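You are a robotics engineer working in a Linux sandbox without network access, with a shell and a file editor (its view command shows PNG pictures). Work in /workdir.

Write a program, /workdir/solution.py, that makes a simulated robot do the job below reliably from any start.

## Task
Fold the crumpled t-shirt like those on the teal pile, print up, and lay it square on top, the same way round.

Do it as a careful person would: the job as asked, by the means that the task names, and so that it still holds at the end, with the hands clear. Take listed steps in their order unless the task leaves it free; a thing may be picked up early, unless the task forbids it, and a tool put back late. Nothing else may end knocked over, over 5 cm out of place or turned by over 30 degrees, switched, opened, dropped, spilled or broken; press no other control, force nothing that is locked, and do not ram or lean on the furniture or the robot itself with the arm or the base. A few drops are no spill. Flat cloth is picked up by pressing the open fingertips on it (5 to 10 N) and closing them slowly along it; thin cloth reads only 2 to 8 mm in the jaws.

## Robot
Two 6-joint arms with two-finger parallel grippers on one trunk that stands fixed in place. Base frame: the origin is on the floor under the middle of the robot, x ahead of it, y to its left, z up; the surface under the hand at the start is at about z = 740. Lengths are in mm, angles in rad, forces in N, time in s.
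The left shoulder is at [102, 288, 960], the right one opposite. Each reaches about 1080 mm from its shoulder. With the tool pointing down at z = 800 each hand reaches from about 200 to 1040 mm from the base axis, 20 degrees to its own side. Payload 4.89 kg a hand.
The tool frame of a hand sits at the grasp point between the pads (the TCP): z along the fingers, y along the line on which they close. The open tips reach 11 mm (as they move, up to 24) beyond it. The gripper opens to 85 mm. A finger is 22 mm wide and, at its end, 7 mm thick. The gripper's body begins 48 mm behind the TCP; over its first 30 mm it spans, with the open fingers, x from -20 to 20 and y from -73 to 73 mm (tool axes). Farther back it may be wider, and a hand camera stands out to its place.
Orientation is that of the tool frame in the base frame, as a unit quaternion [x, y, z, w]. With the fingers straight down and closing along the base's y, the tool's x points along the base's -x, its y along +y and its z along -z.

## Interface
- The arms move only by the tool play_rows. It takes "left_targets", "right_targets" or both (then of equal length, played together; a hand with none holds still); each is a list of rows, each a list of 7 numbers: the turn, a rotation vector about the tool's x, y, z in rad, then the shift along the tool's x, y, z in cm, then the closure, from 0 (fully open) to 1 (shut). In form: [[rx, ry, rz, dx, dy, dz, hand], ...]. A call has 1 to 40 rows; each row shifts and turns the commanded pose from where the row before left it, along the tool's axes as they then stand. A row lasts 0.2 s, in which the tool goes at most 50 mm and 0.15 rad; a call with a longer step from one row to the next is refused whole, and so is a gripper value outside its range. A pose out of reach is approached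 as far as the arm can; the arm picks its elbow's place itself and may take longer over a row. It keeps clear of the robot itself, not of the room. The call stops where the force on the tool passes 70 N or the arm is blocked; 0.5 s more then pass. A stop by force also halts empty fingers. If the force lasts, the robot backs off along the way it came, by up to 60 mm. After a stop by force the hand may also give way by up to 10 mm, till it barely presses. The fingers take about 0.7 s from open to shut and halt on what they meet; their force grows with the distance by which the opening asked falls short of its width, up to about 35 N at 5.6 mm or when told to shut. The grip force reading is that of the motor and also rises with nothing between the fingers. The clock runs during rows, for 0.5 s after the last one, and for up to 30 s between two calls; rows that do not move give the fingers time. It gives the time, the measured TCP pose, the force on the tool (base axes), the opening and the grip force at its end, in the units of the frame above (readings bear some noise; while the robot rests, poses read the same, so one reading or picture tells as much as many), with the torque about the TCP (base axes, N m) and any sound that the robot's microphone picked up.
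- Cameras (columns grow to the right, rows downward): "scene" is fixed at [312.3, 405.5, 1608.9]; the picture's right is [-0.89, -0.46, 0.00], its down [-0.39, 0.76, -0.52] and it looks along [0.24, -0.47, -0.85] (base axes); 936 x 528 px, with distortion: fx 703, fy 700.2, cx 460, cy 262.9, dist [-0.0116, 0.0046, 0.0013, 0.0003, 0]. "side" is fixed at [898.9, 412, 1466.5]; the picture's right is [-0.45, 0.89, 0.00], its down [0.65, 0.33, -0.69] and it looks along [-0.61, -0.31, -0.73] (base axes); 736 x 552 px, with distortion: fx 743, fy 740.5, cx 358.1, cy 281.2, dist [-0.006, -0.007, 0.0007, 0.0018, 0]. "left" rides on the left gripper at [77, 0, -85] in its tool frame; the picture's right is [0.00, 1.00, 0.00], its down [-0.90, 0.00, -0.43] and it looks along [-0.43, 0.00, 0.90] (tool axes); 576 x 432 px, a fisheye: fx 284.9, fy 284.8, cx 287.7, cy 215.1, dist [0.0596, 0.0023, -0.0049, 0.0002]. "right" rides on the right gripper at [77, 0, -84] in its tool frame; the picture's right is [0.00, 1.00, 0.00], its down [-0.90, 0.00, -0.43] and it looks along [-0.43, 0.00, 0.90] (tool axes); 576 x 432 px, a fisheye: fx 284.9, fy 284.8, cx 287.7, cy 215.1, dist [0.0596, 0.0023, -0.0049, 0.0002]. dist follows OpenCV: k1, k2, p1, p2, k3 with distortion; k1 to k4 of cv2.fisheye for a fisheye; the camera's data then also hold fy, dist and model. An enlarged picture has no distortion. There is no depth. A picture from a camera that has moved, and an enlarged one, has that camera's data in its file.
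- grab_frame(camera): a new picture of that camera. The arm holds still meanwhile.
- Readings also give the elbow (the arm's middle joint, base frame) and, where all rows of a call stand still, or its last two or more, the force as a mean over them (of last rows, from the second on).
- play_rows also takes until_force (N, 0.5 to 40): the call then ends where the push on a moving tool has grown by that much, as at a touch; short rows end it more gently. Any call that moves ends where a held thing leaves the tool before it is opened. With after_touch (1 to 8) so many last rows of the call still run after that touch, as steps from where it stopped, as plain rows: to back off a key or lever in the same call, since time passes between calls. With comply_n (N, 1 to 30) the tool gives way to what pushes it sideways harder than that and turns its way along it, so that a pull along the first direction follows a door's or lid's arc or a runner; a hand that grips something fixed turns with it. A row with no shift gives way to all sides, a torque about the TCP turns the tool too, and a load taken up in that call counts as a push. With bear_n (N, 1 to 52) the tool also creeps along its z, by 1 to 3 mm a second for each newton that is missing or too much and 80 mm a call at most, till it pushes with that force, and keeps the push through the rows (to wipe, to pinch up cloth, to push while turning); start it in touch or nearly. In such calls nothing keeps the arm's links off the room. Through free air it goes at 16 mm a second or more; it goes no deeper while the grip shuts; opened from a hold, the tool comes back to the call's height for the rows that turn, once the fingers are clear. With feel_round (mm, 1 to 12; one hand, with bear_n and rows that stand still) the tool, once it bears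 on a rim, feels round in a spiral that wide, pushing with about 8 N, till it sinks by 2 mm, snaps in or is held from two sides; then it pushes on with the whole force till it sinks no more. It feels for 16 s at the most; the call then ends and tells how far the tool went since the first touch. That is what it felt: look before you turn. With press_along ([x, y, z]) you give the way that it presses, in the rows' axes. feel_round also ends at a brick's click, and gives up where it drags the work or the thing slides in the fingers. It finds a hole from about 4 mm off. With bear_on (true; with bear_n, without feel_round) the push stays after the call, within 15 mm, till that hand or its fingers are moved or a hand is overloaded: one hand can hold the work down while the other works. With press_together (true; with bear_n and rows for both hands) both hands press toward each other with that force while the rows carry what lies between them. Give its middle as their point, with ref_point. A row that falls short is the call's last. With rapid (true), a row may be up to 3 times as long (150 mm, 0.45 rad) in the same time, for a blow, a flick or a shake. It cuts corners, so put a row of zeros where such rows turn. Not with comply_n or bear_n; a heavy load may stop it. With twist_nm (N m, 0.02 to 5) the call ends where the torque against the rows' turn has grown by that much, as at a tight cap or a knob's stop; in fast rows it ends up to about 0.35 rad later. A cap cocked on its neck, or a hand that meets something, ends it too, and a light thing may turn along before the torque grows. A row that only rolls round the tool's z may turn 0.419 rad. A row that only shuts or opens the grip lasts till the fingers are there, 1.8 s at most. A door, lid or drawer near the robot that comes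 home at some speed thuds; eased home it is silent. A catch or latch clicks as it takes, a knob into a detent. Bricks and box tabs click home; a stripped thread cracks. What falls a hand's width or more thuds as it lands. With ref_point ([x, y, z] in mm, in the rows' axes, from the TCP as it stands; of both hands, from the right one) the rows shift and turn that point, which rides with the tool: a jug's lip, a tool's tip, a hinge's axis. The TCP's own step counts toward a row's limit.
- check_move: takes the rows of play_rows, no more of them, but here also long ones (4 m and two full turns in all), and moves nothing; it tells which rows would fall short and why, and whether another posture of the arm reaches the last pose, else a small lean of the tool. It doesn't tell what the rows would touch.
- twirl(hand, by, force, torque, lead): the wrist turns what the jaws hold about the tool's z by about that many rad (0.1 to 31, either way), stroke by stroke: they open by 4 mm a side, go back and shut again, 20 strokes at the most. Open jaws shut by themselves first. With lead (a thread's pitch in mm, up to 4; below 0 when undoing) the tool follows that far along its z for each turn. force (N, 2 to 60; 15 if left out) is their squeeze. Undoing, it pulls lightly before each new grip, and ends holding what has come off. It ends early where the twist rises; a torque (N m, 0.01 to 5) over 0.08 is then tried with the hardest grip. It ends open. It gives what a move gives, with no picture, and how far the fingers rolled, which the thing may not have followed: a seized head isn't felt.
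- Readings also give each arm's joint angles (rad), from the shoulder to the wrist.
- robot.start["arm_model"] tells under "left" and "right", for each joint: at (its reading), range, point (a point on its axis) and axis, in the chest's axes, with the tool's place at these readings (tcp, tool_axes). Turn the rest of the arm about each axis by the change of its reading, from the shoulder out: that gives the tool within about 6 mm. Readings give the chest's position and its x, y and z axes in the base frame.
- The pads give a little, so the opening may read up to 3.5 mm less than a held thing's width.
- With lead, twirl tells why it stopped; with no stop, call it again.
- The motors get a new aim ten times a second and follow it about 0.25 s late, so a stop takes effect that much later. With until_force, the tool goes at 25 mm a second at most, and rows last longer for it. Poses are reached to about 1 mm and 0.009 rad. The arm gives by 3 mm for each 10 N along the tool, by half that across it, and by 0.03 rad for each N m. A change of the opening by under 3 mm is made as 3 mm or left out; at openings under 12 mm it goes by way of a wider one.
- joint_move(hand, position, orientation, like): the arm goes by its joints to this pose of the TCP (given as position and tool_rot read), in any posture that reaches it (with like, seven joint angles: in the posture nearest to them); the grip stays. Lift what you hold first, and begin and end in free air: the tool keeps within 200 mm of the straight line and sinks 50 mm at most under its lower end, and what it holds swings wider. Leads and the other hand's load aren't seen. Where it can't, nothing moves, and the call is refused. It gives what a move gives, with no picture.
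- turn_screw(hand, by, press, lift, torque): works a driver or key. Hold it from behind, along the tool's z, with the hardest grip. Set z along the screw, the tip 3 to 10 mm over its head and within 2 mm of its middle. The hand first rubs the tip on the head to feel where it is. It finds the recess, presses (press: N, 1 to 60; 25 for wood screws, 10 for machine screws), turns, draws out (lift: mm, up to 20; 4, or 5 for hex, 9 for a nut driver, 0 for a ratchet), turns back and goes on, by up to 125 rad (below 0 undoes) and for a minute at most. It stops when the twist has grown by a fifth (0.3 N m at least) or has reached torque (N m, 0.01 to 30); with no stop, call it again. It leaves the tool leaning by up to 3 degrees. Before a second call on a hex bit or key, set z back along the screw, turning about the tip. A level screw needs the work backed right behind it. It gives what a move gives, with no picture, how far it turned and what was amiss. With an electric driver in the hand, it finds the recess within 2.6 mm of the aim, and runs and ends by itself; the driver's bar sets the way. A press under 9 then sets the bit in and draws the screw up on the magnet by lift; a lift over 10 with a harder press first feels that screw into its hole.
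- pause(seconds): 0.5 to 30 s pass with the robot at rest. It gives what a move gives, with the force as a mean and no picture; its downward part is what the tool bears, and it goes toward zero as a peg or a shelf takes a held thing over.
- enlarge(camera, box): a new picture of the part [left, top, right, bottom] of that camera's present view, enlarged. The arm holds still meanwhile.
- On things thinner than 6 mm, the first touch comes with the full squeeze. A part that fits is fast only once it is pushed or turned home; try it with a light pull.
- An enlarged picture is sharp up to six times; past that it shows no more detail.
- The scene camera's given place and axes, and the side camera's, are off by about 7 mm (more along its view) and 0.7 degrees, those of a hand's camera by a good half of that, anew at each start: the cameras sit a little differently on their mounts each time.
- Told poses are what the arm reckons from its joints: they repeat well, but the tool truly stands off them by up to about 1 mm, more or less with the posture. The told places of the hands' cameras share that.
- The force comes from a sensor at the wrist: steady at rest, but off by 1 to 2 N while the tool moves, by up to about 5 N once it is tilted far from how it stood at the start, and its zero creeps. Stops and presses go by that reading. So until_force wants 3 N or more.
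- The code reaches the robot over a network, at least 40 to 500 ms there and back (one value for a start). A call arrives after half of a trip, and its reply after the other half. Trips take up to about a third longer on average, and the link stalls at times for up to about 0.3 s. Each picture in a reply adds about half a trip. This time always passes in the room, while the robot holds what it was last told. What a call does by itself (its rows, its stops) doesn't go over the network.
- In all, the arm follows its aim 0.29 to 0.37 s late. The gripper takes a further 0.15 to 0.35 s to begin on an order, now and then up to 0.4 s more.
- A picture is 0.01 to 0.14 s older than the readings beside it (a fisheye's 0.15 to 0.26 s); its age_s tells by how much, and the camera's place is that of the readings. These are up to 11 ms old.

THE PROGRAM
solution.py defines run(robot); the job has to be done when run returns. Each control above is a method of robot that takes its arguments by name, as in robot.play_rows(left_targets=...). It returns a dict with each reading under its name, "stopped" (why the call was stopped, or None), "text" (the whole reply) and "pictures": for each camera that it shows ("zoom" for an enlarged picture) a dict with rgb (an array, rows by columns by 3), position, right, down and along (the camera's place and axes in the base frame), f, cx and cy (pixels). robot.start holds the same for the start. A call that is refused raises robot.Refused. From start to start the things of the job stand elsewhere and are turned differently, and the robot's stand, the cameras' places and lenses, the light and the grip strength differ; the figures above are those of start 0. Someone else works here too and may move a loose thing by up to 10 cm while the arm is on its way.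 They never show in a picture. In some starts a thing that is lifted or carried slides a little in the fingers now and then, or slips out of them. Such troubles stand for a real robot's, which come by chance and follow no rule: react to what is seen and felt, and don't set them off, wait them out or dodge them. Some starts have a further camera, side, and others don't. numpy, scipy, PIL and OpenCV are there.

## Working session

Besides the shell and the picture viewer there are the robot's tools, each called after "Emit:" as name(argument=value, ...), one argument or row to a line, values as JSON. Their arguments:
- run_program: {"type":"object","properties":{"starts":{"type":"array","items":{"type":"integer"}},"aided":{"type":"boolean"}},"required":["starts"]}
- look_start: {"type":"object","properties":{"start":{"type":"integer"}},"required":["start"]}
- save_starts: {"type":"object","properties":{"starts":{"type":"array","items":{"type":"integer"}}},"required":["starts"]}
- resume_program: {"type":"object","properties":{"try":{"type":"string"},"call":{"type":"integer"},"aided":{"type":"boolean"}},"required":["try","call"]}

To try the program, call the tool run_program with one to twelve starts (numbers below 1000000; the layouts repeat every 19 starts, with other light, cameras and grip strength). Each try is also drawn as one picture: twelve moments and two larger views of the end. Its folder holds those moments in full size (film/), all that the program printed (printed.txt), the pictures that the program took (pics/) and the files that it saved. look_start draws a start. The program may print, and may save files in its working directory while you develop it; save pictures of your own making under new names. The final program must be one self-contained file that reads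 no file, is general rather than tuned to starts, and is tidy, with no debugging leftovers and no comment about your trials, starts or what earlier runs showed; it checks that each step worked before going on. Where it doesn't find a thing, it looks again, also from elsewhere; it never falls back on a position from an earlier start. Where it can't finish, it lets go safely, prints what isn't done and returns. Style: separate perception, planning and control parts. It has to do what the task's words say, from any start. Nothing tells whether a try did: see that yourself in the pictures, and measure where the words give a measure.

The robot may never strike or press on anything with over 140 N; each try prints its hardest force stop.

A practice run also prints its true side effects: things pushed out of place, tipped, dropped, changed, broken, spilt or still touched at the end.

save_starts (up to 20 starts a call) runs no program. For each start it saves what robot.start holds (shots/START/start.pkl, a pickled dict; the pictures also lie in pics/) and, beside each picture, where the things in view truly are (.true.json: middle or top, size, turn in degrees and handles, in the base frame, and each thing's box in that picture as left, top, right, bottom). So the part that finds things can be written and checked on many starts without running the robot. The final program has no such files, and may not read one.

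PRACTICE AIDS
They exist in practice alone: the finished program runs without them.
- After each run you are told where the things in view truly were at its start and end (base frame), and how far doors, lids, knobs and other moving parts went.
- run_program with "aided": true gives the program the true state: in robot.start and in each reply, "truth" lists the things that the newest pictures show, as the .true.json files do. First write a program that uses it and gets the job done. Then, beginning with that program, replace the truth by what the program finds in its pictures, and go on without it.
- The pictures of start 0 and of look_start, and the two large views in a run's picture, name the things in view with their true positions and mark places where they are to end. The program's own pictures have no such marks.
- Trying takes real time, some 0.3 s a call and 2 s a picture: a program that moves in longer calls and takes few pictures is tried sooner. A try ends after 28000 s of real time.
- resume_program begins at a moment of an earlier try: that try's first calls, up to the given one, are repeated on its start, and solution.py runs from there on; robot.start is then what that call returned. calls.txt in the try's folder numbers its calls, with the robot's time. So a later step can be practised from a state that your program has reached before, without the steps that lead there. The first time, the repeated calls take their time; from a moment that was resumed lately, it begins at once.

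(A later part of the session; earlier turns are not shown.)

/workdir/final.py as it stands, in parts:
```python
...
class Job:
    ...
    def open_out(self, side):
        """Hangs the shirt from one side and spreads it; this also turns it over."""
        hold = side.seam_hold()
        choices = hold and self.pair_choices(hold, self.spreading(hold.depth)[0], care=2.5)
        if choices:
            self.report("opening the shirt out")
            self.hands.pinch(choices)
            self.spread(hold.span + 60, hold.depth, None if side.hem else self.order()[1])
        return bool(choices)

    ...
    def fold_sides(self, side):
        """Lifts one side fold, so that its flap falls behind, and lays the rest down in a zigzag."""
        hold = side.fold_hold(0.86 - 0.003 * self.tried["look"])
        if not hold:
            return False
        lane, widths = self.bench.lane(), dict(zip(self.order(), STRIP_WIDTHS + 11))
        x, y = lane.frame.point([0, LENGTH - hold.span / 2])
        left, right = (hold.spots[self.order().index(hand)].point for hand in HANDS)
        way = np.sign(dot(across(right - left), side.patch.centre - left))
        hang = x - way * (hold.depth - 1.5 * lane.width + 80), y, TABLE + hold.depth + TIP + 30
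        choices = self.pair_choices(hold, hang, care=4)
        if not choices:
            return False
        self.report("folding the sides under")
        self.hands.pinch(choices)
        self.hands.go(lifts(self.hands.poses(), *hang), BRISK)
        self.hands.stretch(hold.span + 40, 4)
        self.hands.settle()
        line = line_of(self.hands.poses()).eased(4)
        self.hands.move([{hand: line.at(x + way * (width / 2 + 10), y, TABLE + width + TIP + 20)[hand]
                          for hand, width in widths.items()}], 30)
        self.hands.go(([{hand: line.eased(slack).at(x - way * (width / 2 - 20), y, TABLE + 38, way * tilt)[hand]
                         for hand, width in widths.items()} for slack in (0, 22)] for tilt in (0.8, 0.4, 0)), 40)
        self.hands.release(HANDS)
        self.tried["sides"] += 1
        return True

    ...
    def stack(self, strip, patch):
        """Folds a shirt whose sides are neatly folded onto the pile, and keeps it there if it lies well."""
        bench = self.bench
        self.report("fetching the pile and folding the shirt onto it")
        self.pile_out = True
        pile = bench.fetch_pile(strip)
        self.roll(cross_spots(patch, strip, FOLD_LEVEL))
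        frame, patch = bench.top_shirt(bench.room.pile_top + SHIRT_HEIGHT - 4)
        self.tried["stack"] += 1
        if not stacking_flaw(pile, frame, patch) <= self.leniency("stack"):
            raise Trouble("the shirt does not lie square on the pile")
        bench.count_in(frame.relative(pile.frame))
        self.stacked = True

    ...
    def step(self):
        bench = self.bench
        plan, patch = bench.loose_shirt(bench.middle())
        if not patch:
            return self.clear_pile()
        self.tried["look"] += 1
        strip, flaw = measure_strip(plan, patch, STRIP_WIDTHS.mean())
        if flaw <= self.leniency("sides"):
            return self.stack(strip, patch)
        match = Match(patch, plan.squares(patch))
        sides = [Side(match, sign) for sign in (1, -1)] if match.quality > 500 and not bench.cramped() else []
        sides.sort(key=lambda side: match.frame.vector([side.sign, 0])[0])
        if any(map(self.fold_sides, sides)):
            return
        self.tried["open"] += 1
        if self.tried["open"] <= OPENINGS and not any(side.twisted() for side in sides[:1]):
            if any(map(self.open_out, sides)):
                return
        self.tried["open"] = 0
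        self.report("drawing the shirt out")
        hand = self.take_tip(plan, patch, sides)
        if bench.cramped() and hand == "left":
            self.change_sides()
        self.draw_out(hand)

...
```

```bash
cd /workdir; cat src/b_perception.py
```

```text
# --------------------------------------------------------------------------
# Perception
# --------------------------------------------------------------------------

TABLE = 740.0        # height of the work surface
CELL = 3.0           # size of a cell of the plan views


def project(picture, points):
    """Columns and rows at which a hand camera sees base-frame points; far off where it cannot."""
    offset = points - picture["position"]
    x, y, z = (offset @ picture[axis] for axis in ("right", "down", "along"))
    radius = np.hypot(x, y) + 1e-9
    angle = np.arctan2(radius, z)
    scale = angle * np.polyval([*picture["dist"][3::-1], 1], angle ** 2) / radius
    scale = np.where(angle < 1.2, scale, 1e9)
    return picture["f"] * x * scale + picture["cx"], picture["fy"] * y * scale + picture["cy"]


def classify(rgb):
    """Per pixel: brightness, and whether it is teal cloth, yellow print or orange print."""
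    image = cv2.GaussianBlur(rgb.astype("f4"), (0, 0), 0.7) + 1
    grey = image.mean(2)
    image /= np.median(image[grey > np.percentile(grey, 75)], axis=0)
    red, green, blue = np.moveaxis(image, 2, 0)
    teal = (red < 0.38 * (green + blue)) & (green > 0.06) & (green < 0.8) & (blue < 1.4 * green)
    warm = (blue < 0.55 * red) & (red > 0.25)
    yellow = warm & (green - blue > 0.63 * (red - blue))
    return np.dstack([np.log(grey), teal, yellow, warm & ~yellow]).astype("f4")


def free_sight(picture, chains):
    """The pixels that no finger and no arm (chains of spheres: x, y, z, radius) hides."""
    free = np.ones(picture["rgb"].shape[:2], "u1")
    free[int(0.8 * len(free)):] = 0
    for chain in chains:
        chain = np.linspace(chain[:-1], chain[1:], 6).reshape(-1, 4)
        columns, rows = project(picture, chain[:, :3])
        sizes = 1.3 * picture["f"] * chain[:, 3] / norm(chain[:, :3] - picture["position"])
        for column, row, size in zip(columns, rows, sizes):
            if abs(column) + abs(row) < 3000:
                cv2.circle(free, (int(column), int(row)), int(size), 0, -1)
    return free


def signed_depth(mask):
    """How far each cell lies inside a region; negative outside."""
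    return (ndi.distance_transform_edt(mask) - ndi.distance_transform_edt(~mask) + 0.5 - mask) * CELL


class Patch:
    """A region of the plan, with its outline."""

    def __init__(self, mask, origin):
        cells = np.argwhere(mask)
        low = cells.min(0) - 60
        self.origin = origin + low * CELL
        self.points = origin + cells * CELL
        self.area = len(cells) * CELL ** 2
        self.centre = self.points.mean(0)
        self.mask = np.zeros(cells.max(0) - low + 60, bool)
        self.mask[tuple((cells - low).T)] = True
        self.depths = ndi.gaussian_filter(signed_depth(self.mask), 0.7)
        self.slopes = np.dstack(np.gradient(ndi.gaussian_filter(self.depths, 2)))
        contours = cv2.findContours(self.mask.astype("u1"), cv2.RETR_EXTERNAL, cv2.CHAIN_APPROX_NONE)[0]
        line = ndi.gaussian_filter1d(max(contours, key=len)[:, 0, ::-1] * CELL, 1, axis=0, mode="wrap")
        length = np.r_[0, np.cumsum(norm(np.diff(line, axis=0)))]
        marks = np.arange(0, length[-1], 6.0)
        line = self.origin + np.c_[np.interp(marks, length, line[:, 0]), np.interp(marks, length, line[:, 1])]
        self.normals = -self.inward(line)
        self.outline = line + self.normals * CELL / 2

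    @classmethod
    def of_polygon(cls, corners):
        origin = corners.min(0)
        fine = np.round((corners - origin) / CELL * 8).astype("i4")
        mask = np.zeros(fine.max(0) // 8 + 2, "u1")
        cv2.fillPoly(mask, [fine[:, ::-1].copy()], 1, shift=3)
        return cls(mask > 0, origin)

    def cell(self, points):
        index = np.clip(np.rint((points - self.origin) / CELL), 0, np.array(self.mask.shape) - 1).astype(int)
        return index[..., 0], index[..., 1]

    def depth(self, points):
        """How far points lie inside the outline; negative outside."""
        return self.depths[self.cell(points)]

    def inward(self, points):
        return unit(self.slopes[self.cell(points)])

    def tips(self):
        """The outline's jutting points as (point, inward direction, sharpness), the sharpest first."""
        fill = ndi.gaussian_filter(self.mask.astype("f4"), 28 / CELL)[self.cell(self.outline)]
        found = []
        for index in np.argsort(fill):
            point = self.outline[index]
            if fill[index] < 0.44 and all(norm(point - other) > 60 for other, _, _ in found):
                near = self.points[norm(self.points - point) < 50]
                found.append((point, unit(near.mean(0) - point), 1 - 2 * fill[index]))
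        return found


class Plan:
    """What the pictures show on a level plane. Cloth is where no picture sees anything else."""

    def __init__(self, pictures, low, high, height=TABLE + 4):
        self.origin = np.array(low, float)
        self.grid = np.stack(np.meshgrid(*(np.arange(a, b, CELL) for a, b in zip(low, high)), indexing="ij"), -1)
        points = np.dstack([self.grid, np.full(self.grid.shape[:2], height)])
        layers = []
        for picture in pictures:
            maps = [part.astype("f4") for part in project(picture, points)]
            layer = cv2.remap(picture["classes"], *maps, cv2.INTER_LINEAR)
            layer[cv2.remap(picture["free"], *maps, cv2.INTER_NEAREST) == 0] = np.nan
            layers.append(layer)
        layers = np.array(layers)
        sees = ~np.isnan(layers[..., 0])
        self.seen = sees.any(0)
        self.brightness = layers[..., 0]
        self.yellow, self.orange = (np.nansum(layers[..., k], 0) > 0.4 * sees.sum(0) for k in (2, 3))
        depths = np.zeros(sees.shape)
        for depth, layer, visible in zip(depths, layers, sees):
            cloth = ndi.binary_fill_holes(ndi.binary_closing(layer[..., 1:].sum(-1) > 0.5, iterations=2))
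            depth[visible] = signed_depth(cloth | ~visible)[visible]
        self.cloth = (depths.sum(0) > 0) & (depths.min(0) > -5)
        self.parallax = np.ptp(depths, axis=0) * sees.all(0)

    def patches(self, allowed=True):
        """The larger pieces of cloth, the largest first."""
        labels, count = ndi.label(ndi.binary_opening(ndi.binary_fill_holes(self.cloth & allowed)))
        sizes = np.bincount(labels.ravel())[1:] * CELL ** 2
        return [Patch(labels == k + 1, self.origin) for k in np.argsort(-sizes) if sizes[k] > 12000]

    def parallax_at(self, point):
        """How far the pictures disagree about the outline here: little where it lies on the plane."""
        return self.parallax[norm(self.grid - point) < 25].mean()

    def squares(self, patch):
        """The middles of the print's yellow and orange squares on a patch; None for a hidden one."""
        middles = []
        for colour in (self.yellow, self.orange):
            marks = ndi.binary_opening(ndi.binary_fill_holes(colour), iterations=2) & (patch.depth(self.grid) > 0)
            labels, count = ndi.label(ndi.binary_closing(marks, iterations=2))
            square = self.grid[labels == np.bincount(labels.ravel())[1:].argmax() + 1] if count else []
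            middles.append(vec(cv2.minAreaRect(square.astype("f4"))[0]) if len(square) * CELL ** 2 > 1500 else None)
        return middles

    def edge(self, axis, start, sign, band):
        """Where the bare table top ends, going from `start` along an axis within a band of the other."""
        grid = np.moveaxis(self.grid, axis, 0)[::sign]
        along, other = grid[:, 0, axis], grid[0, :, 1 - axis]
        bare = np.where(ndi.binary_dilation(self.cloth, iterations=8), np.nan, self.brightness)
        bare = np.moveaxis(bare, axis + 1, 0)[::sign, :, (other > band[0]) & (other < band[1])]
        steps = np.diff(bare, axis=0).reshape(len(bare) - 1, -1)
        slope = np.array([np.nanmedian(step) if np.isfinite(step).sum() > 20 else 0 for step in steps])
        falls = np.flatnonzero(((along[1:] - start) * sign > 0) & (np.convolve(slope, np.ones(10), "same") < -0.09))
        if not len(falls):
            raise Trouble("an edge of the table is not in view")
        return along[1 + falls[0] + slope[falls[0]:falls[0] + 20].argmin()]


class Frame(namedtuple("Frame", "origin angle")):
    """A place and heading on the plan. A shirt's x runs across it, its y from the collar to the hem."""

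    def vector(self, local):
        axis = direction(self.angle)
        return np.asarray(local, float) @ np.array([axis, across(axis)])

    def point(self, local):
        return self.origin + self.vector(local)

    def local(self, points):
        return Frame(0, -self.angle).vector(points - self.origin)

    def relative(self, frame):
        """Another frame as seen from this one."""
        return Frame(self.local(frame.origin), wrap(frame.angle - self.angle))

    def absolute(self, frame):
        return Frame(self.point(frame.origin), self.angle + frame.angle)


# The flat shirt: half of its outline from the back of the neck round to the hem, and its print.
HALF_OUTLINE = np.array([[0, 26], [42, 20], [76, 0], [92, 15], [201, 56], [358, 168],
                         [282, 287], [236, 268], [235, 665]], float)
SHIRT = Patch.of_polygon(np.vstack([HALF_OUTLINE, HALF_OUTLINE[:0:-1] * [-1, 1]]))
LENGTH = HALF_OUTLINE[-1, 1]
PRINT_LEVEL, PRINT_PITCH = 196.0, 138.0
PRINT_LEAD = 16.0    # how much nearer to the collar end the print of a well-laid shirt shows than the pile's


def print_frame(yellow, orange):
    """The shirt's frame as its two coloured squares give it, if both show at their proper distance."""
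    if yellow is None or orange is None or abs(norm(yellow - orange) / PRINT_PITCH - 1) > 0.2:
        return None
    frame = Frame((yellow + orange) / 2, heading(yellow - orange))
    return Frame(frame.point([0, -PRINT_LEVEL]), frame.angle)


class Match:
    """The pose of the flat shirt that explains most of a patch's outline."""

    def __init__(self, patch, squares):
        self.patch, self.squares = patch, squares
        frames = [self.refine(frame) for frame in self.guesses()]
        printed = print_frame(*squares)
        if printed:
            frames.append(self.refine(printed))

        def shows_print(frame):
            spots = [frame.point([side * PRINT_PITCH / 2, PRINT_LEVEL]) for side in (1, -1)]
            return sum(seen is not None and norm(seen - spot) < 50 for seen, spot in zip(squares, spots))

        scores = [self.score(frame.local(patch.outline), Frame(0, -frame.angle).vector(patch.normals), 7)
                  * 6 + 200 * shows_print(frame) for frame in frames]
        self.frame, self.quality = frames[np.argmax(scores)], max(scores)
        self.print_up = shows_print(self.frame) > 0

    @staticmethod
    def score(points, normals, spread):
        depth = SHIRT.depth(points)
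        along = np.exp(-0.5 * (depth / spread) ** 2) * (dot(SHIRT.inward(points), normals) < -0.85)
        return (along - np.clip((-depth - 15) / 40, 0, 0.6)).sum(-1)

    def guesses(self):
        """The best distinct ways of laying a piece of the shirt's outline on a piece of the patch's."""
        def pieces(outline, every):
            ahead, behind = np.roll(outline, -7, 0)[::every], np.roll(outline, 7, 0)[::every]
            return (ahead + behind) / 2 @ [1, 1j], unit(ahead - behind) @ [1, 1j]

        (places, runs), (own_places, own_runs) = pieces(self.patch.outline, 8), pieces(SHIRT.outline, 2)
        turns = (runs[:, None] / own_runs).ravel()
        origins = np.repeat(places, len(own_places)) - turns * np.tile(own_places, len(places))
        points = (self.patch.outline[::5] @ [1, 1j] - origins[:, None]) / turns[:, None]
        normals = self.patch.normals[::5] @ [1, 1j] / turns[:, None]
        scores = self.score(np.dstack([points.real, points.imag]), np.dstack([normals.real, normals.imag]), 12)
        kept = []
        for k in np.argsort(-scores)[:300]:
            if len(kept) < 12 and all(abs(origins[k] - origins[j]) + 300 * abs(turns[k] - turns[j]) > 60 for j in kept):
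                kept.append(k)
        return [Frame(vec(origins[k].real, origins[k].imag), np.angle(turns[k])) for k in kept]

    def refine(self, frame, centre=np.zeros(2), radius=np.inf, spreads=(20, 14, 10, 8, 7, 7)):
        """The frame moved to fit the patch's outline, within a radius round a point of the shirt."""
        lever = min(radius, 300)
        for spread in spreads:
            points = frame.local(self.patch.outline)
            depth, inward = SHIRT.depth(points), SHIRT.inward(points)
            agree = (dot(frame.vector(inward), self.patch.normals) < -0.8) & (norm(points - centre) < radius)
            weight = np.exp(-0.25 * (depth / spread) ** 2) * agree
            rates = np.c_[inward, dot(across(points - centre), inward) / lever] * weight[:, None]
            change = np.linalg.solve(rates.T @ rates + 0.3 * np.eye(3), rates.T @ (depth * weight))
            moved = Frame(frame.point(centre + change[:2]), frame.angle + change[2] / lever)
            frame = Frame(moved.point(-centre), moved.angle)
        return frame

    def fits(self, frame):
        """Which points of the flat shirt's outline the patch's outline follows."""
        points = frame.point(SHIRT.outline)
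        return ((abs(self.patch.depth(points)) < 10)
                & (dot(self.patch.inward(points), frame.vector(SHIRT.normals)) < -0.75))

    def flatness(self, sign, frame):
        """The share of one half of the flat shirt's outline that the patch follows, starting from a frame."""
        frame = self.refine(frame, vec(200 * sign, 330), 400)
        return self.fits(frame)[SHIRT.outline[:, 0] * sign > 60].mean()

    def part(self, centre, radius):
        """The frame of the part of the shirt round a point of its outline, if that part lies flat."""
        frame = self.refine(self.frame, centre, radius, (45, 35, 25, 18, 12, 9, 7))
        near = norm(SHIRT.outline - centre) < radius
        if self.fits(frame)[near].mean() > 0.7 and abs(wrap(frame.angle - self.frame.angle)) < 0.4:
            return frame
        return None


class Block(namedtuple("Block", "frame width length")):
    """The rectangle of a folded shirt; the frame's origin is the middle of its collar end."""

    def centre(self):
        return self.frame.point([0, self.length / 2])

    def moved(self, shift):
        return Block(Frame(self.frame.origin + shift, self.frame.angle), self.width, self.length)

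    def at_y(self, y):
        return self.moved([0, y - self.centre()[1]])

    def upright(self):
        """Whether its collar points ahead, as on the pile at its own place, rather than sideways."""
        return abs(math.sin(self.frame.angle)) > 0.7

    def placed(self, centre, angle):
        return Block(Frame(Frame(vec(centre), angle).point([0, -self.length / 2]), angle), self.width, self.length)

    def distance(self, points):
        return (abs(self.frame.local(points) - [0, self.length / 2]) - [self.width / 2, self.length / 2]).max(-1)


Room = namedtuple("Room", "front back right left height pile pile_top")


def boxiness(patch):
    """The share of its smallest enclosing rectangle that a patch fills."""
    return patch.area / np.prod(np.array(cv2.minAreaRect(patch.points.astype("f4"))[1]) + CELL)


def squared_frame(patch, frame):
    """A shirt's frame, turned about its print until it runs along the patch's long edges."""
    pivot, angle = frame.point([0, PRINT_LEVEL]), frame.angle
    for _ in range(2):
        turned = Frame(pivot, angle)
        points, normals = turned.local(patch.outline), Frame(0, -angle).vector(patch.normals)
        sides = [points[side * normals[:, 0] > 0.9] for side in (1, -1)]
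        angle -= np.mean([np.polyfit(side[:, 1], side[:, 0], 1)[0] for side in sides if len(side) > 10] or [0])
    return Frame(Frame(pivot, angle).point([0, -PRINT_LEVEL]), angle)


def borders(patch, frame):
    """A folded shirt's outline points in its frame: the side at -x, the side at +x, the end at +y."""
    points, normals = frame.local(patch.outline), Frame(0, -frame.angle).vector(patch.normals)
    return points[normals[:, 0] < -0.7], points[normals[:, 0] > 0.7], points[normals[:, 1] > 0.7]


def measure_strip(plan, patch, width):
    """A shirt that lies print up with its sides folded under, and its worst fault as a share of what may pass."""
    printed = print_frame(*plan.squares(patch))
    if not printed or boxiness(patch) < 0.7:
        return None, np.inf
    frame = squared_frame(patch, printed)
    low, high, end = (np.median(edge[:, axis]) for edge, axis in zip(borders(patch, frame), (0, 0, 1)))
    points = frame.local(patch.outline) - [(low + high) / 2, 0]
    collar = np.array([min(points[side * points[:, 0] > 15], key=lambda point: point[1]) for side in (1, -1)])
    faults = ((high - low - width) / 17, (np.ptp(points[:, 0]) - width) / 27, (low + high) / 2 / 26, (end - LENGTH - 10) / 30,
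              wrap(printed.angle - frame.angle) / 0.11, max(0.96 - boxiness(patch), 0) / 0.08,
              collar[:, 0].mean() / 26, (collar[:, 1].min() - 4) / 19)
    return Block(Frame(frame.point([(low + high) / 2, 0]), frame.angle), high - low, end), max(map(abs, faults))


def locate_print(pictures, near, height):
    """The frame of a folded shirt near a place, from its print and its long edges, and its patch."""
    plan = Plan(pictures, near - 330, near + 330, height)
    patch = max(plan.patches(), key=lambda p: p.depth(near), default=None)
    frame = patch and print_frame(*plan.squares(patch))
    if not frame:
        raise Trouble("the pile's print is not in view")
    return squared_frame(patch, frame), patch


def measure_pile(pictures, near):
    """The top shirt of the pile and its height, from two pictures of its print."""
    eyes = np.array([picture["position"] for picture in pictures])
    spots = np.array([locate_print([picture], near, TABLE)[0].point([0, PRINT_LEVEL]) for picture in pictures])
    slopes = (eyes[:, :2] - spots) / (eyes[:, 2:] - TABLE)
    top = TABLE - (spots[0] - spots[1]) @ (slopes[0] - slopes[1]) / norm(slopes[0] - slopes[1]) ** 2
    frame, patch = locate_print(pictures, near, top - 0.3 * (top - TABLE))
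    low, high = frame.local(patch.outline).min(0), frame.local(patch.outline).max(0)
    return Block(frame, 2 * min(-low[0], high[0]), high[1]), top


def stacking_flaw(pile, frame, patch):
    """The worst fault of a shirt on the pile, from its frame and the outline of both, as a share of what may pass."""
    aside, ahead = pile.frame.local(frame.point([0, PRINT_LEVEL])) - [0, PRINT_LEVEL]
    edges = borders(patch, frame)
    jutting = max(np.percentile(sign * edge[:, axis], 98) - np.median(sign * edge[:, axis])
                  for edge, axis, sign in zip(edges, (0, 0, 1), (-1, 1, 1)))
    points = pile.frame.local(patch.outline)
    faults = (aside / 30, (ahead + PRINT_LEAD) / 18, wrap(frame.angle - pile.frame.angle) / 0.07, jutting / 14,
              max(np.ptp(points[:, 0]) - pile.width, 0) / 28, max(abs(points[:, 0]).max() - pile.width / 2, 0) / 24,
              pile.distance(patch.outline).max() / 29)
    return max(map(abs, faults))


def measure_room(pictures, pile, pile_top):
    plan = Plan(pictures, (100, -1400), (1500, 1400), TABLE)
    x, y = pile.centre()
    front, back = (plan.edge(0, x, sign, (y - 150, y + 900)) for sign in (-1, 1))
    right, left = (plan.edge(1, y, sign, (front + 20, back - 60)) for sign in (-1, 1))
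    return Room(front, back, right, left, TABLE, pile, pile_top)
```

```bash
cd /workdir; export OMP_NUM_THREADS=1; ls runs/028 runs/028/* | head -60; cat fin.py; cat rj.py
```

```text
"""fin.py dir:bx,by,yaw,nx,ny ... : last pictures with the true top box"""
from cv import *
ims=[]
for a in sys.argv[1:]:
    d,v=a.split(':'); bx,by,yaw,nx,ny=map(float,v.split(',')); g=groups(d)[-1]
    im,px=top_view(pic(g[2][1]),(bx,by),math.radians(yaw+180))
    cv2.rectangle(im,(210-143,250-186),(210+143,250+186),(0,0,255),1); cv2.circle(im,px((nx,ny)),3,(255,0,255),-1); cv2.putText(im,d[-11:],(3,14),0,.5,(255,0,0),1); ims.append(im)
cv2.imwrite('v/a.png',sheet(ims,3))
"""rj.py dir... : strip, pile before the roll and packet after it"""
from cv import *
ims=[]
for d in sys.argv[1:]:
    G=groups(d); P=printed(d); x,y=PILES[number(d)%19]
    for i,(t,l) in enumerate(P):
        if 'fetching' not in l: continue
        k=max(k for k,g in enumerate(G) if g[0]<=t+1.6 and g[1]=='look'); ps,plan,patch=loose(d,G[k][2])
        strip,flaw=measure_strip(plan,patch,274)
        pts=strip.frame.local(patch.outline); col=np.array([min(pts[s*pts[:,0]>15],key=lambda q:q[1]) for s in (1,-1)])
        C=[g for g in G[k+1:] if g[1]=='close'][:4]
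        near=strip.frame.point([0,strip.length+22+178]); pp=[pic(f) for f in C[2][2]]; fr,pa=locate_print(pp,near,766); pile=Block(fr,282,355)
        qq=[pic(f) for f in C[3][2]]; f2,p2=locate_print(qq,near,786); loc=pile.frame.local(p2.outline)
        edges=borders(p2,f2); jut=[round(np.percentile(s*e[:,a],98)-np.median(s*e[:,a])) for e,a,s in zip(edges,(0,0,1),(-1,1,1))]
        print(d[-11:],t,'REJ' if 'Trying' in P[i+1][1] else 'ok ','strip w',round(strip.width),'l',round(strip.length),'off',round(strip.frame.local(print_frame(*plan.squares(patch)).point([0,196]))[0]),'collar',col.mean(0).round(),round(col[:,1].min()),'| flaw',round(stacking_flaw(pile,f2,p2),2),'print',(pile.frame.local(f2.point([0,196]))-[0,196]).round(),'ang',round(wrap(f2.angle-fr.angle),3),'box',loc.min(0).round(),loc.max(0).round(),'jut',jut)
        if 'Trying' in P[i+1][1] or os.environ.get('ALL'):
            for p,z in ((pp[1],775),(qq[0],792),(qq[1],792)):
                im,px=top_view(p,pile.centre(),fr.angle,z); cv2.rectangle(im,(210-141,250-178),(210+141,250+178),(0,0,255),1); cv2.putText(im,f'{d[-11:]} {t}',(3,14),0,.5,(255,0,0),1); ims.append(cv2.resize(im,None,fx=.7,fy=.7,interpolation=cv2.INTER_AREA))
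if ims: cv2.imwrite('v/a.png',sheet(ims,6))ls: cannot access 'runs/028': No such file or directory
ls: cannot access 'runs/028/*': No such file or directory
```

```bash
cd /workdir; export OMP_NUM_THREADS=1; ls runs | tail -12; ls runs/028_*57* | head; cat cv.py
```

```text
027_start41
027_start42
027_start44
027_start45
027_start49
027_start51
028_start57
028_start60
028_start63
028_start64
028_start68
028_start73
calls.txt
film
film.png
pics
printed.txt
solution.py
"""helpers for runs without the harness: pictures grouped into looks"""
from dv import *
import os
def pic(f):
    p=load_pic(f); p['classes']=classify(p['rgb']); p['free']=np.ones(p['rgb'].shape[:2],'u1'); p['free'][int(.8*len(p['free'])):]=0; return p
def groups(d):
    """(time, kind, files): kind 'look' (both hands), 'close' (one hand twice), 'tail'"""
    fs=sorted(f for f in glob.glob(d+'/pics/*.png') if re.search(r'_(left|right)\.png',f) and int(os.path.basename(f).split('_')[0])>0)
    fs.sort(key=lambda f:int(os.path.basename(f).split('_')[0]))
    T=[float(l.split()[1]) for l in open(d+'/calls.txt') if 'grab_frame' in l]; assert len(T)==len(fs),(len(T),len(fs))
    out=[]; i=0
    while i<len(fs):
        h=lambda k:fs[k].split('_')[-1]
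        if i+1<len(fs) and h(i)=='left.png' and h(i+1)=='right.png' and T[i+1]-T[i]<2.2 and load_pic(fs[i])['position'][2]>1290: out.append((T[i],'look',fs[i:i+2])); i+=2
        elif i+1<len(fs) and h(i)==h(i+1) and T[i+1]-T[i]<5 and load_pic(fs[i])['position'][2]<1290: out.append((T[i],'close',fs[i:i+2])); i+=2
        else: out.append((T[i],'tail',fs[i:i+1])); i+=1
    return out
def printed(d): return [(float(l.split()[0]) if l[0].isdigit() else None,l.strip()) for l in open(d+'/printed.txt')]
def top_view(p,c,ang,z=790,half=(210,250)):
    F=Frame(np.array(c,float),ang); g=np.stack(np.meshgrid(np.arange(-half[0],half[0]*1.),np.arange(-half[1],half[1]*1.)),-1)
    W=F.point(g*[-1,1]); u,v=project(p,np.dstack([W,np.full(W.shape[:2],z*1.)]))
    im=cv2.remap(np.ascontiguousarray(p['rgb'][:,:,::-1]),u.astype('f4'),v.astype('f4'),cv2.INTER_CUBIC)
    return (255*np.clip(im/np.percentile(im,97),0,1)**.7).astype('u1'),lambda q:tuple(int(x) for x in F.local(np.array(q[:2],float))*[-1,1]+half)
def pair(d,fs):
    paths=Paths(pickle.load(open(f'/workdir/shots/{number(d)%19}/start.pkl','rb'))); ps=[pic(f) for f in fs]; poses={}
    for h,p in zip(HANDS,ps):
        A=np.c_[unit(-.43*p['along']-.9*p['down']),p['right'],unit(.9*p['along']-.43*p['down'])]; poses[h]=Pose(p['position']-A@[77,0,-85],A,85)
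    for h,p in zip(HANDS,ps): p['free']=free_sight(p,paths.in_view(h,poses))
    return ps
def loose(d,fs):
    ps=pair(d,fs); x,y=PILES[number(d)%19]; plan=Plan(ps,(x-267,y-268),(x+545,y+1188))
    pp=[p for p in plan.patches() if not(boxiness(p)>.85 and 85000<p.area<135000 and (abs(p.centre[1]-y)<60 or p.centre[1]>y+950))]
    return ps,plan,pp[0] if pp else None
```

```bash
cd /workdir; export OMP_NUM_THREADS=1; ALL=1 timeout 400 python3 rj.py runs/028_start*; for d in runs/028_start*; do echo == $d; cat $d/printed.txt | tr '\n' ' ' | sed 's/drawing the shirt out/D/g; s/opening the shirt out/O/g; s/folding the sides under/F/g; s/fetching the pile and folding the shirt onto it/S/g; s/ s: / /g'; echo; done
```

```text
028_start57 150.0 ok  strip w 283 l 681 off 23 collar [22. 10.] 7 | flaw 0.94 print [ 28. -16.] ang -0.011 box [-147.  -14.] [157. 373.] jut [3, 2, 4]
028_start60 375.0 ok  strip w 270 l 688 off 0 collar [-11.  13.] 12 | flaw 0.96 print [ -8. -13.] ang 0.018 box [-159.  -17.] [150. 372.] jut [8, 6, 5]
028_start63 159.0 REJ strip w 279 l 683 off 18 collar [10. 12.] 8 | flaw 1.16 print [13. -7.] ang -0.018 box [-163.   -5.] [151. 372.] jut [6, 2, 3]
028_start63 539.0 REJ strip w 275 l 681 off 22 collar [ 4. 14.] 12 | flaw 1.07 print [23. -7.] ang 0.024 box [-157.   -5.] [155. 366.] jut [7, 2, 3]
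028_start63 1153.0 ok  strip w 278 l 679 off -2 collar [-14.   8.] 4 | flaw 1.18 print [-10.  -7.] ang -0.029 box [-159.   -7.] [156. 374.] jut [4, 3, 5]
028_start64 142.0 ok  strip w 267 l 682 off 3 collar [13. 20.] 19 | flaw 0.72 print [ -3. -10.] ang -0.017 box [-157.  -16.] [142. 376.] jut [6, 9, 5]
028_start68 576.0 ok  strip w 271 l 674 off 12 collar [28. 11.] 10 | flaw 0.94 print [ 19. -26.] ang 0.012 box [-140.  -27.] [155. 358.] jut [3, 8, 2]
028_start73 249.0 REJ strip w 271 l 680 off -18 collar [-9. 11.] 11 | flaw 1.05 print [-24.   3.] ang 0.021 box [-153.    6.] [157. 379.] jut [5, 11, 9]
028_start73 1045.0 ok  strip w 268 l 680 off -13 collar [-5. 15.] 12 | flaw 1.03 print [-15.   2.] ang 0.06 box [-155.    7.] [156. 375.] jut [5, 6, 5]
== runs/028_start57
14 D. 58 O. 83 O. 113 F. 150 S. 228 putting the pile back. 263 done. 
== runs/028_start60
13 D. 59 O. 86 D. 134 O. 168 D. 216 O. 244 D. 285 O. 313 O. 338 F. 375 S. 447 putting the pile back. 482 done. 
== runs/028_start63
12 D. 52 D. 94 O. 124 F. 159 S. Trying again: the shirt does not lie square on the pile. 297 D. 333 D. 375 D. 421 O. 448 O. 478 O. 504 F. 539 S. Trying again: the shirt does not lie square on the pile. 673 D. 710 D. 751 D. 790 D. 835 D. 876 D. 919 D. 959 D. 1014 D. 1055 D. 1101 O. 1125 F. 1153 S. 1218 putting the pile back. 1249 done. 
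== runs/028_start64
12 D. 49 O. 80 O. 110 F. 142 S. 214 putting the pile back. 248 done. 
== runs/028_start68
10 D. 52 D. 93 D. 140 D. 180 D. 226 O. 265 D. 304 O. 336 O. 365 F. 400 D. 452 D. 494 O. 520 O. 542 F. 576 S. 650 putting the pile back. 685 done. 
== runs/028_start73
22 D. 114 O. 147 O. 181 O. 212 F. 249 S. Trying again: the shirt does not lie square on the pile. 416 D. 464 D. 518 D. 559 D. 601 D. 651 D. 706 D. 753 D. 796 O. 832 O. 859 O. 892 O. 924 D. 975 O. 1004 F. 1045 S. 1119 putting the pile back. Trying again: the arms would meet. 1156 putting the pile back. 1190 done. 
```

View /workdir/v/a.png

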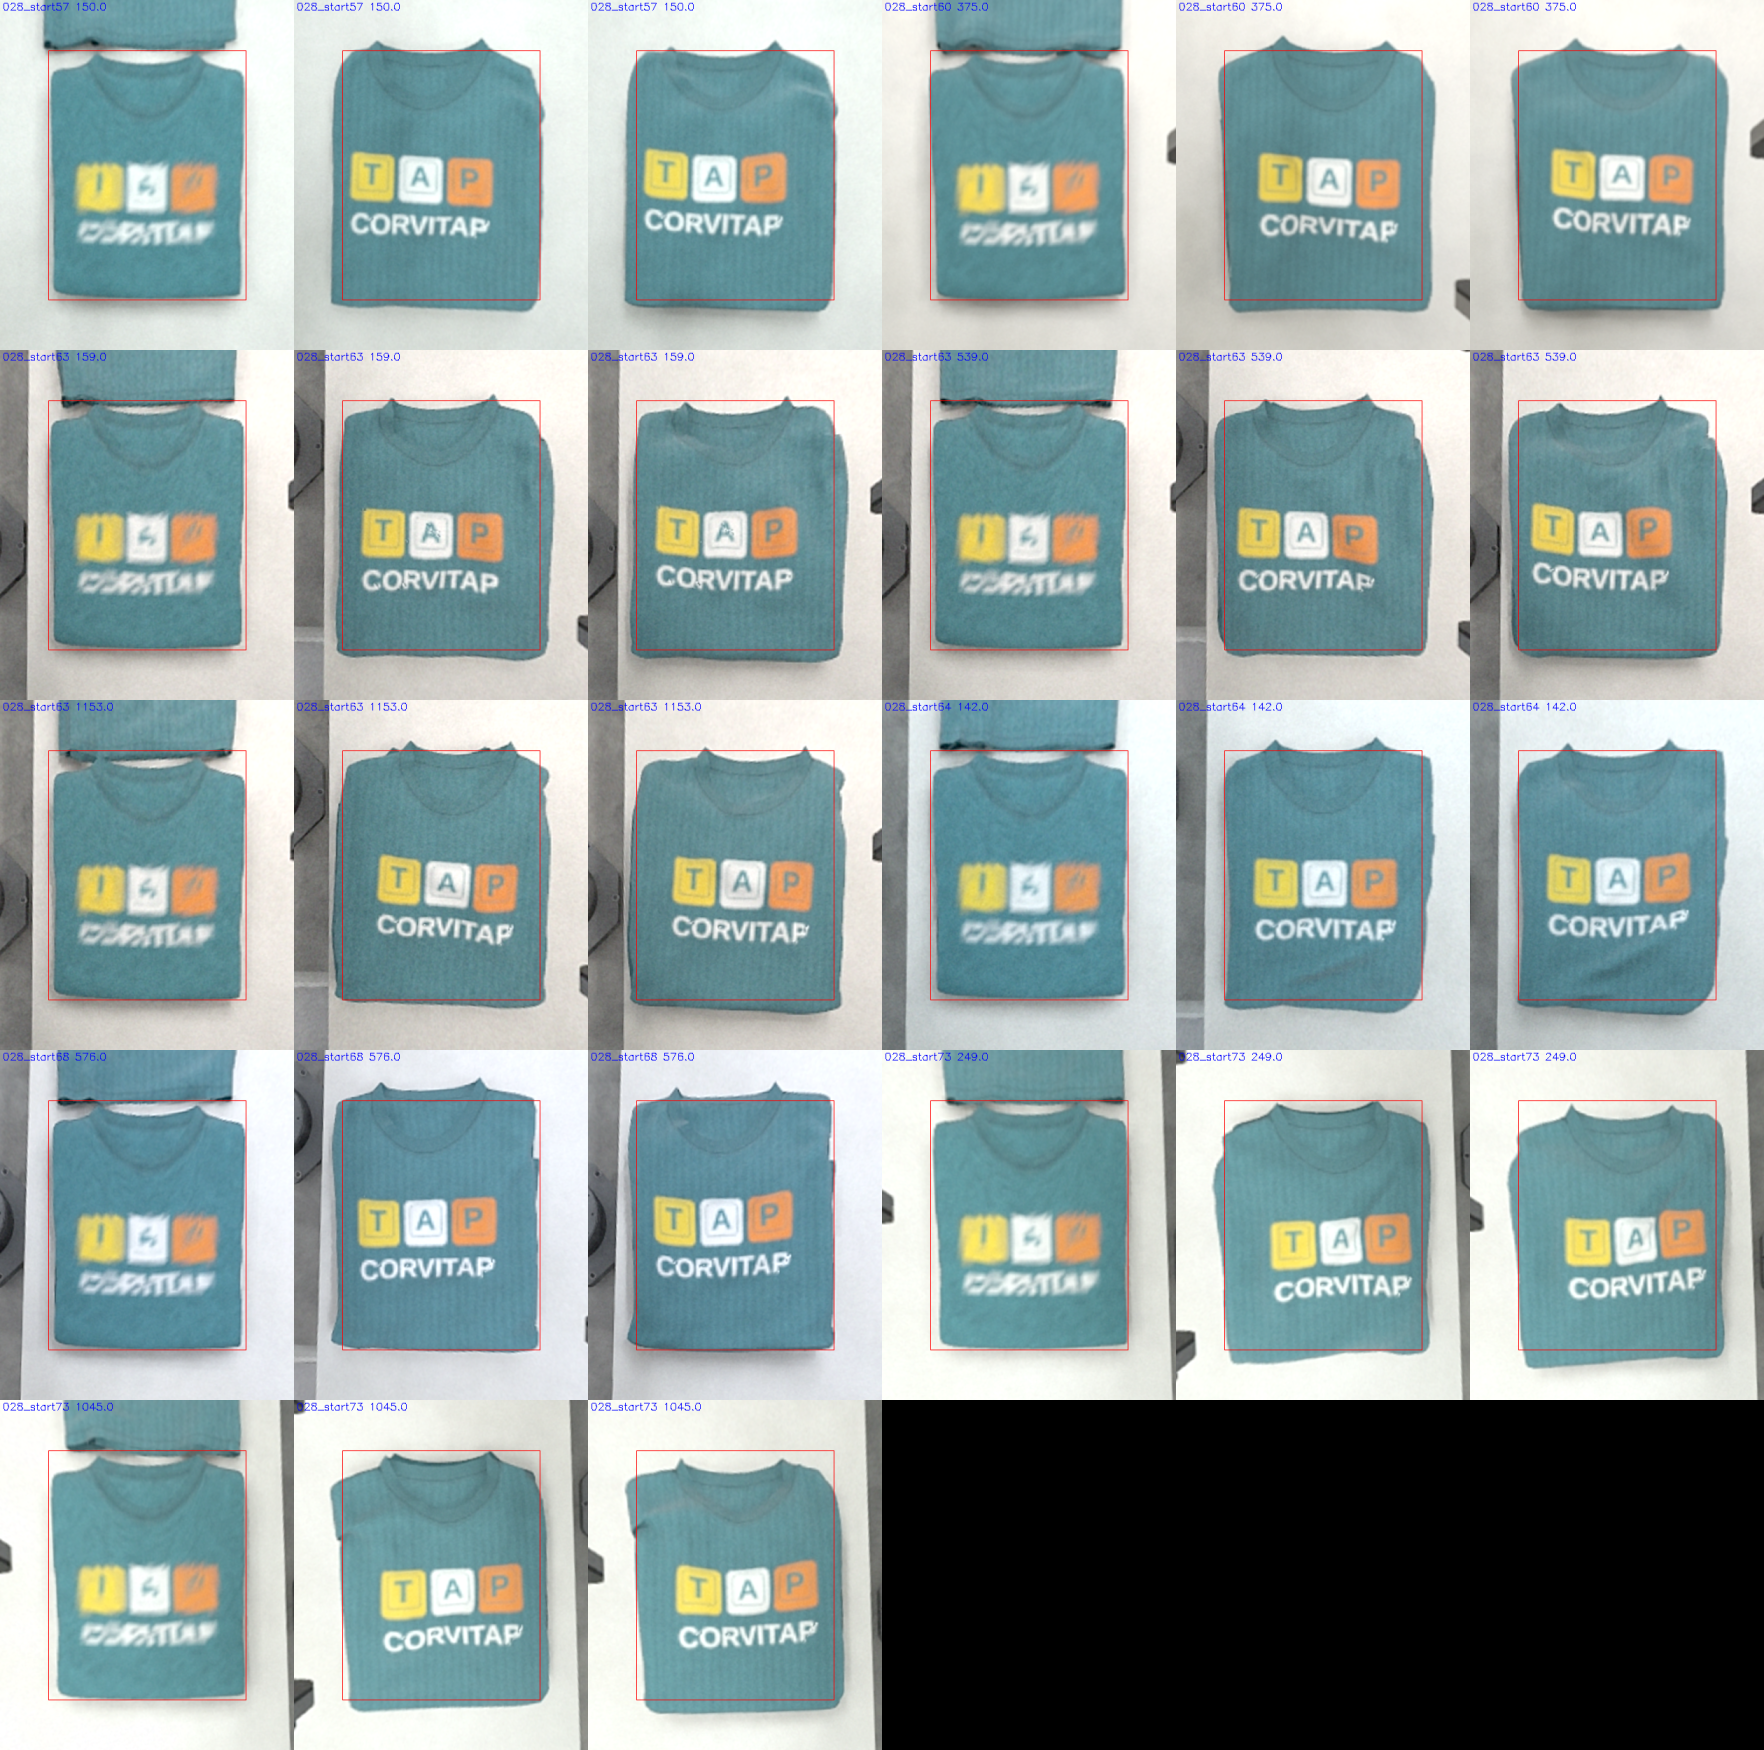

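```bash
cd /workdir; export OMP_NUM_THREADS=1; cat ln.py; cat src/e_control.py; cat ed.py; cat /tmp/tm.py
```

```text
from cv import *
def report(tag,d,strip,patch,pile,f2,p2):
    x,y=PILES[number(d)%19]; paths=Paths(pickle.load(open(f'/workdir/shots/{number(d)%19}/start.pkl','rb'))); paths.room=Room(x-255,x+545,y-268,y+1188,TABLE,pile,771)
    ch=roll_choices(paths,cross_spots(patch,strip,381),pile,771)
    legs=tow_legs(paths,ch[0],roll_stops(fingertips(ch[0]),pile,771)); a=pile.frame.vector([0,1])
    lean=[round(float(p.axes[:2,2]@a),2) for p in legs[-1].values()]; lean0=[round(float(p.axes[:2,2]@a),2) for p in ch[0].values()]
    loc=pile.frame.local(p2.outline); o=strip.frame.local(patch.outline); far=np.sign(strip.frame.vector([1,0])[0])
    ends=[o[(o[:,1]>a)&(o[:,1]<b),0]*far for a,b in ((70,130),(350,410),(600,660))]
    col=min(o[:,1]); e=borders(p2,f2)[2]; fold=np.median(pile.frame.local(f2.point(e))[:,1])
    print(tag,'x',round(pile.centre()[0]),'lean',lean0,lean,'ahead',round(pile.frame.local(f2.point([0,196]))[1]-196),'fold',round(fold),'top',round(loc[:,1].min()),'col',round(col),'strip near/far',[(round(e.min()),round(e.max())) for e in ends])
for d in sorted(glob.glob('runs/028_start*')):
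    G=groups(d); P=printed(d)
    for i,(t,l) in enumerate(P):
        if 'fetching' not in l: continue
        k=max(k for k,g in enumerate(G) if g[0]<=t+1.6 and g[1]=='look'); ps,plan,patch=loose(d,G[k][2]); strip,flaw=measure_strip(plan,patch,274)
        C=[g for g in G[k+1:] if g[1]=='close'][:4]; near=strip.frame.point([0,strip.length+200]); fr,pa=locate_print([pic(f) for f in C[2][2]],near,766)
        report(d[-2:],d,strip,patch,Block(fr,282,355),*locate_print([pic(f) for f in C[3][2]],near,786))
for d in sorted(glob.glob('runs/02[67]_start*')):
    L=open(d+'/log.txt').read().split('\n'); num=lambda l:int(re.match(r'#(\d+)',l).group(1))
    for i,l in enumerate(L):
        if l!='DO roll': continue
        j=next(j for j in range(i,0,-1) if "pictures ('left', 'right')" in L[j]); ps,room=load(f'{d}/p{num(L[j]):03d}.pkl')
        plan=Plan(ps,(room.front-12,room.right),(room.back,room.left)); patch=plan.patches(room.pile.distance(plan.grid)>30)[0]; strip,_=measure_strip(plan,patch,274)
        a=[num(x) for x in L[j:i] if 'pictures [' in x][-2:]; b=[num(x) for x in L[i:] if 'pictures [' in x][:2]; near=strip.frame.point([0,strip.length+200])
        get=lambda ns:[load(f'{d}/p{n:03d}.pkl')[0][0] for n in ns]
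        report(d[-2:],d,strip,patch,Block(locate_print(get(a),near,766)[0],282,355),*locate_print(get(b),near,786))
# --------------------------------------------------------------------------
# Control
# --------------------------------------------------------------------------

FAST, BRISK, CALM, SLOW = 140, 100, 70, 40   # mm a row
PINCH_FORCE, CLAMP_FORCE, FIRM_GRIP = 7.0, 8.0, 12.0
SQUEEZE = 4.0                                # mm by which each hand presses in on the pile


class Hands:
    """Plays checked paths on the robot and makes sure that they were followed."""

    def __init__(self, robot):
        self.robot, self.state, self.paths = robot, robot.start, Paths(robot.start)
        self.gaps = {hand: FULL_GAP for hand in HANDS}

    def poses(self):
        return {hand: Pose(vec(self.state[hand + "_position"]),
                           Rotation.from_quat(self.state[hand + "_tool_rot"]).as_matrix(), self.gaps[hand])
                for hand in HANDS}

    def holding(self):
        return [hand for hand in HANDS if self.gaps[hand] == 0
                and self.state[hand + "_finger_gap"] > 0.7 and self.state[hand + "_grip_force"] > 0.8]

    def span(self):
        return norm(vec(self.state["left_position"]) - self.state["right_position"])

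    def call(self, rows, **options):
        try:
            self.state = self.robot.play_rows(**{hand + "_targets": r for hand, r in rows.items()}, **options)
        except self.robot.Refused as refusal:
            raise Trouble(f"a move was refused: {refusal}")
        for hand, r in rows.items():
            self.gaps[hand] = FULL_GAP * (1 - r[-1][6])

    def settle(self):
        self.state = self.robot.pause(seconds=1)

    def move(self, legs, step, **options):
        tracks, held = self.paths.thin(self.paths.tracks(self.poses(), legs), step), self.holding()
        rows = {}
        for hand in {hand for leg in legs for hand in leg}:
            points, axes, gaps = tracks[hand]
            shifts = (np.diff(points, axis=0)[:, None] @ axes[:-1])[:, 0] / 10
            rows[hand] = np.c_[turn_between(axes[:-1], axes[1:]), shifts, 1 - gaps[1:] / FULL_GAP].tolist()
        for first in range(0, len(tracks["left"].point) - 1, 40):
            self.call({hand: r[first:first + 40] for hand, r in rows.items()},
                      **({"rapid": True} if step > 48 else options))
            if self.state["stopped"]:
                if "leant on" in self.state["text"]:
                    self.paths.doubt = 2 * WALL_DOUBT
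                raise Trouble(f"a move was stopped: {self.state['stopped']}")
        for hand, pose in self.poses().items():
            if norm(pose.point - tracks[hand].point[-1]) > 20:
                raise Trouble(f"the {hand} hand fell short")
        self.check_hold(held)

    def check_hold(self, hands):
        for hand in set(hands) - set(self.holding()):
            raise Trouble(f"the {hand} hand has no cloth")

    def go(self, options, step, halt=False):
        """Follows the first list of legs that the arms can follow; with `halt`, they rest before the last one."""
        legs = self.paths.first(self.poses(), options)
        if not legs:
            raise Trouble("the hands cannot get there")
        for part in (legs[:-1], legs[-1:]) if halt else (legs,):
            self.move(part, step)
        return legs

    def begin(self, ways):
        """Takes empty hands, straight or by a detour, to the start of the first way that they can follow."""
        now = self.poses()
        detours = [[]] + [[{hand: Pose(vec(x, now[hand].point[1] + SIDE[hand] * out, max(now[hand].point[2], 1000)),
                                       tool_axes(yaw * yaw_of(now[hand].axes))) for hand in HANDS}]
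                          for yaw, out, x in itertools.product((1, 0), (0, 150), (560, 680))]
        for way, detour in itertools.product(ways, detours):
            if self.paths.first(now, [detour + way]):
                self.move(detour + way[:1], FAST)
                return way[1:]
        raise Trouble("the hands cannot get there")

    def travel(self, goals):
        self.begin([goal] for goal in goals)

    def lower(self, legs):
        """Goes down beside something hard, the last leg by touch."""
        self.move(legs[:1], SLOW)
        self.move(legs[1:2], 10, until_force=15)

    def set_gaps(self, hands, gaps, **options):
        self.call({hand: [[0.0] * 6 + [1 - gap / FULL_GAP] for gap in gaps] for hand in hands}, **options)

    def pinch(self, choices):
        """Presses the open fingertips on the cloth at the first poses that can be reached, and shuts them."""
        now = self.poses()
        legs = self.go((way for poses in choices for way in approaches(now, poses)), FAST)
        self.move([shifted(legs[-1], -23 * UP)], 20)
        empty = list(legs[-1])
        for gap in (PINCH_GAP, 62, 75):
            self.set_gaps(empty, [0.7 * gap, 0.4 * gap, 0], bear_n=PINCH_FORCE)
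            empty = [hand for hand in empty if hand not in self.holding()]
            if not empty or gap == 75:
                break
            now = self.poses()
            self.move([{hand: Pose(now[hand].point + 15 * UP) for hand in empty}], 20)
            self.set_gaps(empty, [gap + 14])
            self.move([{hand: Pose(now[hand].point) for hand in empty}], 20)
        self.tighten()
        self.check_hold(legs[-1])

    def tighten(self):
        """Shuts again those fingers that have halted on the soft cloth before they squeezed it."""
        for gap in (6, 4, 6, 8):
            weak = [hand for hand in self.holding() if self.state[hand + "_grip_force"] < FIRM_GRIP]
            if weak:
                self.set_gaps(weak, [gap, 0])

    def stretch(self, most, force):
        """Draws the hands apart until the cloth between them is taut."""
        now = self.poses()
        apart = unit(now["left"].point - now["right"].point)
        reach = max(most - self.span(), 10) / 2
        for share in (1, 0.7, 0.4, 0.1):
            ends = {hand: now[hand].point + SIDE[hand] * apart * reach * share for hand in HANDS}
            if all(self.paths.feasible(hand, ends[hand], now[hand].axes)[1] for hand in HANDS):
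                break
        count = math.ceil(reach * share / 20)
        self.call({hand: [[0.0, 0.0, 0.0, *((ends[hand] - pose.point) @ pose.axes / count / 10).tolist(), 1.0]] * count
                   for hand, pose in now.items()}, until_force=force)
        self.check_hold(HANDS)

    def clamp(self, poses):
        """Closes in toward the poses until both hands touch; gives the poses at which they would hold fast."""
        now, rows = self.poses(), {}
        for hand, pose in poses.items():
            inward = unit(pose.point - now[hand].point) @ now[hand].axes
            rows[hand] = [[0.0, 0.0, 0.0, *(inward * step / 10).tolist(), 0.0] for step in [5] * 2 + [2] * 17]
        self.call(rows, until_force=CLAMP_FORCE)
        if not self.state["stopped"]:
            raise Trouble("the hands did not meet the pile")
        now = self.poses()
        apart = unit(now["left"].point - now["right"].point)
        return {hand: pose._replace(point=pose.point - SIDE[hand] * SQUEEZE * apart) for hand, pose in now.items()}

    def release(self, hands):
        """Opens the fingers and draws them up out of the cloth."""
        self.set_gaps(hands, [PINCH_GAP])
        now = self.poses()
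        self.go(([{hand: Pose(now[hand].point + 70 * UP - back * now[hand].axes[:, 2]) for hand in hands}]
                 for back in (40, 0, -25)), 46)

    def pictures(self, hands):
        """New pictures from the hands' cameras, classified and with the robot masked out."""
        pictures = []
        for hand in hands:
            picture = dict(self.robot.grab_frame(camera=hand)["pictures"][hand])
            picture.update({key: vec(picture[key]) for key in ("position", "right", "down", "along")})
            picture["classes"] = classify(picture["rgb"])
            picture["free"] = free_sight(picture, self.paths.in_view(hand, self.poses()))
            pictures.append(picture)
        return pictures
def sub(p,*pairs):
    p='/workdir/'+p; s=open(p).read()
    for a,b in zip(pairs[::2],pairs[1::2]):
        assert s.count(a)==1,(p,a,s.count(a)); s=s.replace(a,b)
    open(p,'w').write(s)
def between(p,a,b,new):
    p='/workdir/'+p; s=open(p).read(); i=s.index(a); j=s.index(b,i+1) if b else len(s)
    open(p,'w').write(s[:i]+new+s[j:])
exec(open('/workdir/solution.py').read())
_ms=measure_strip
def measure_strip(plan,patch,w):
    s,f=_ms(plan,patch,w); return s,f/6
_fh=Side.fold_hold
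Side.fold_hold=lambda s,f:_fh(s,0.5)
ROUNDS=9
```

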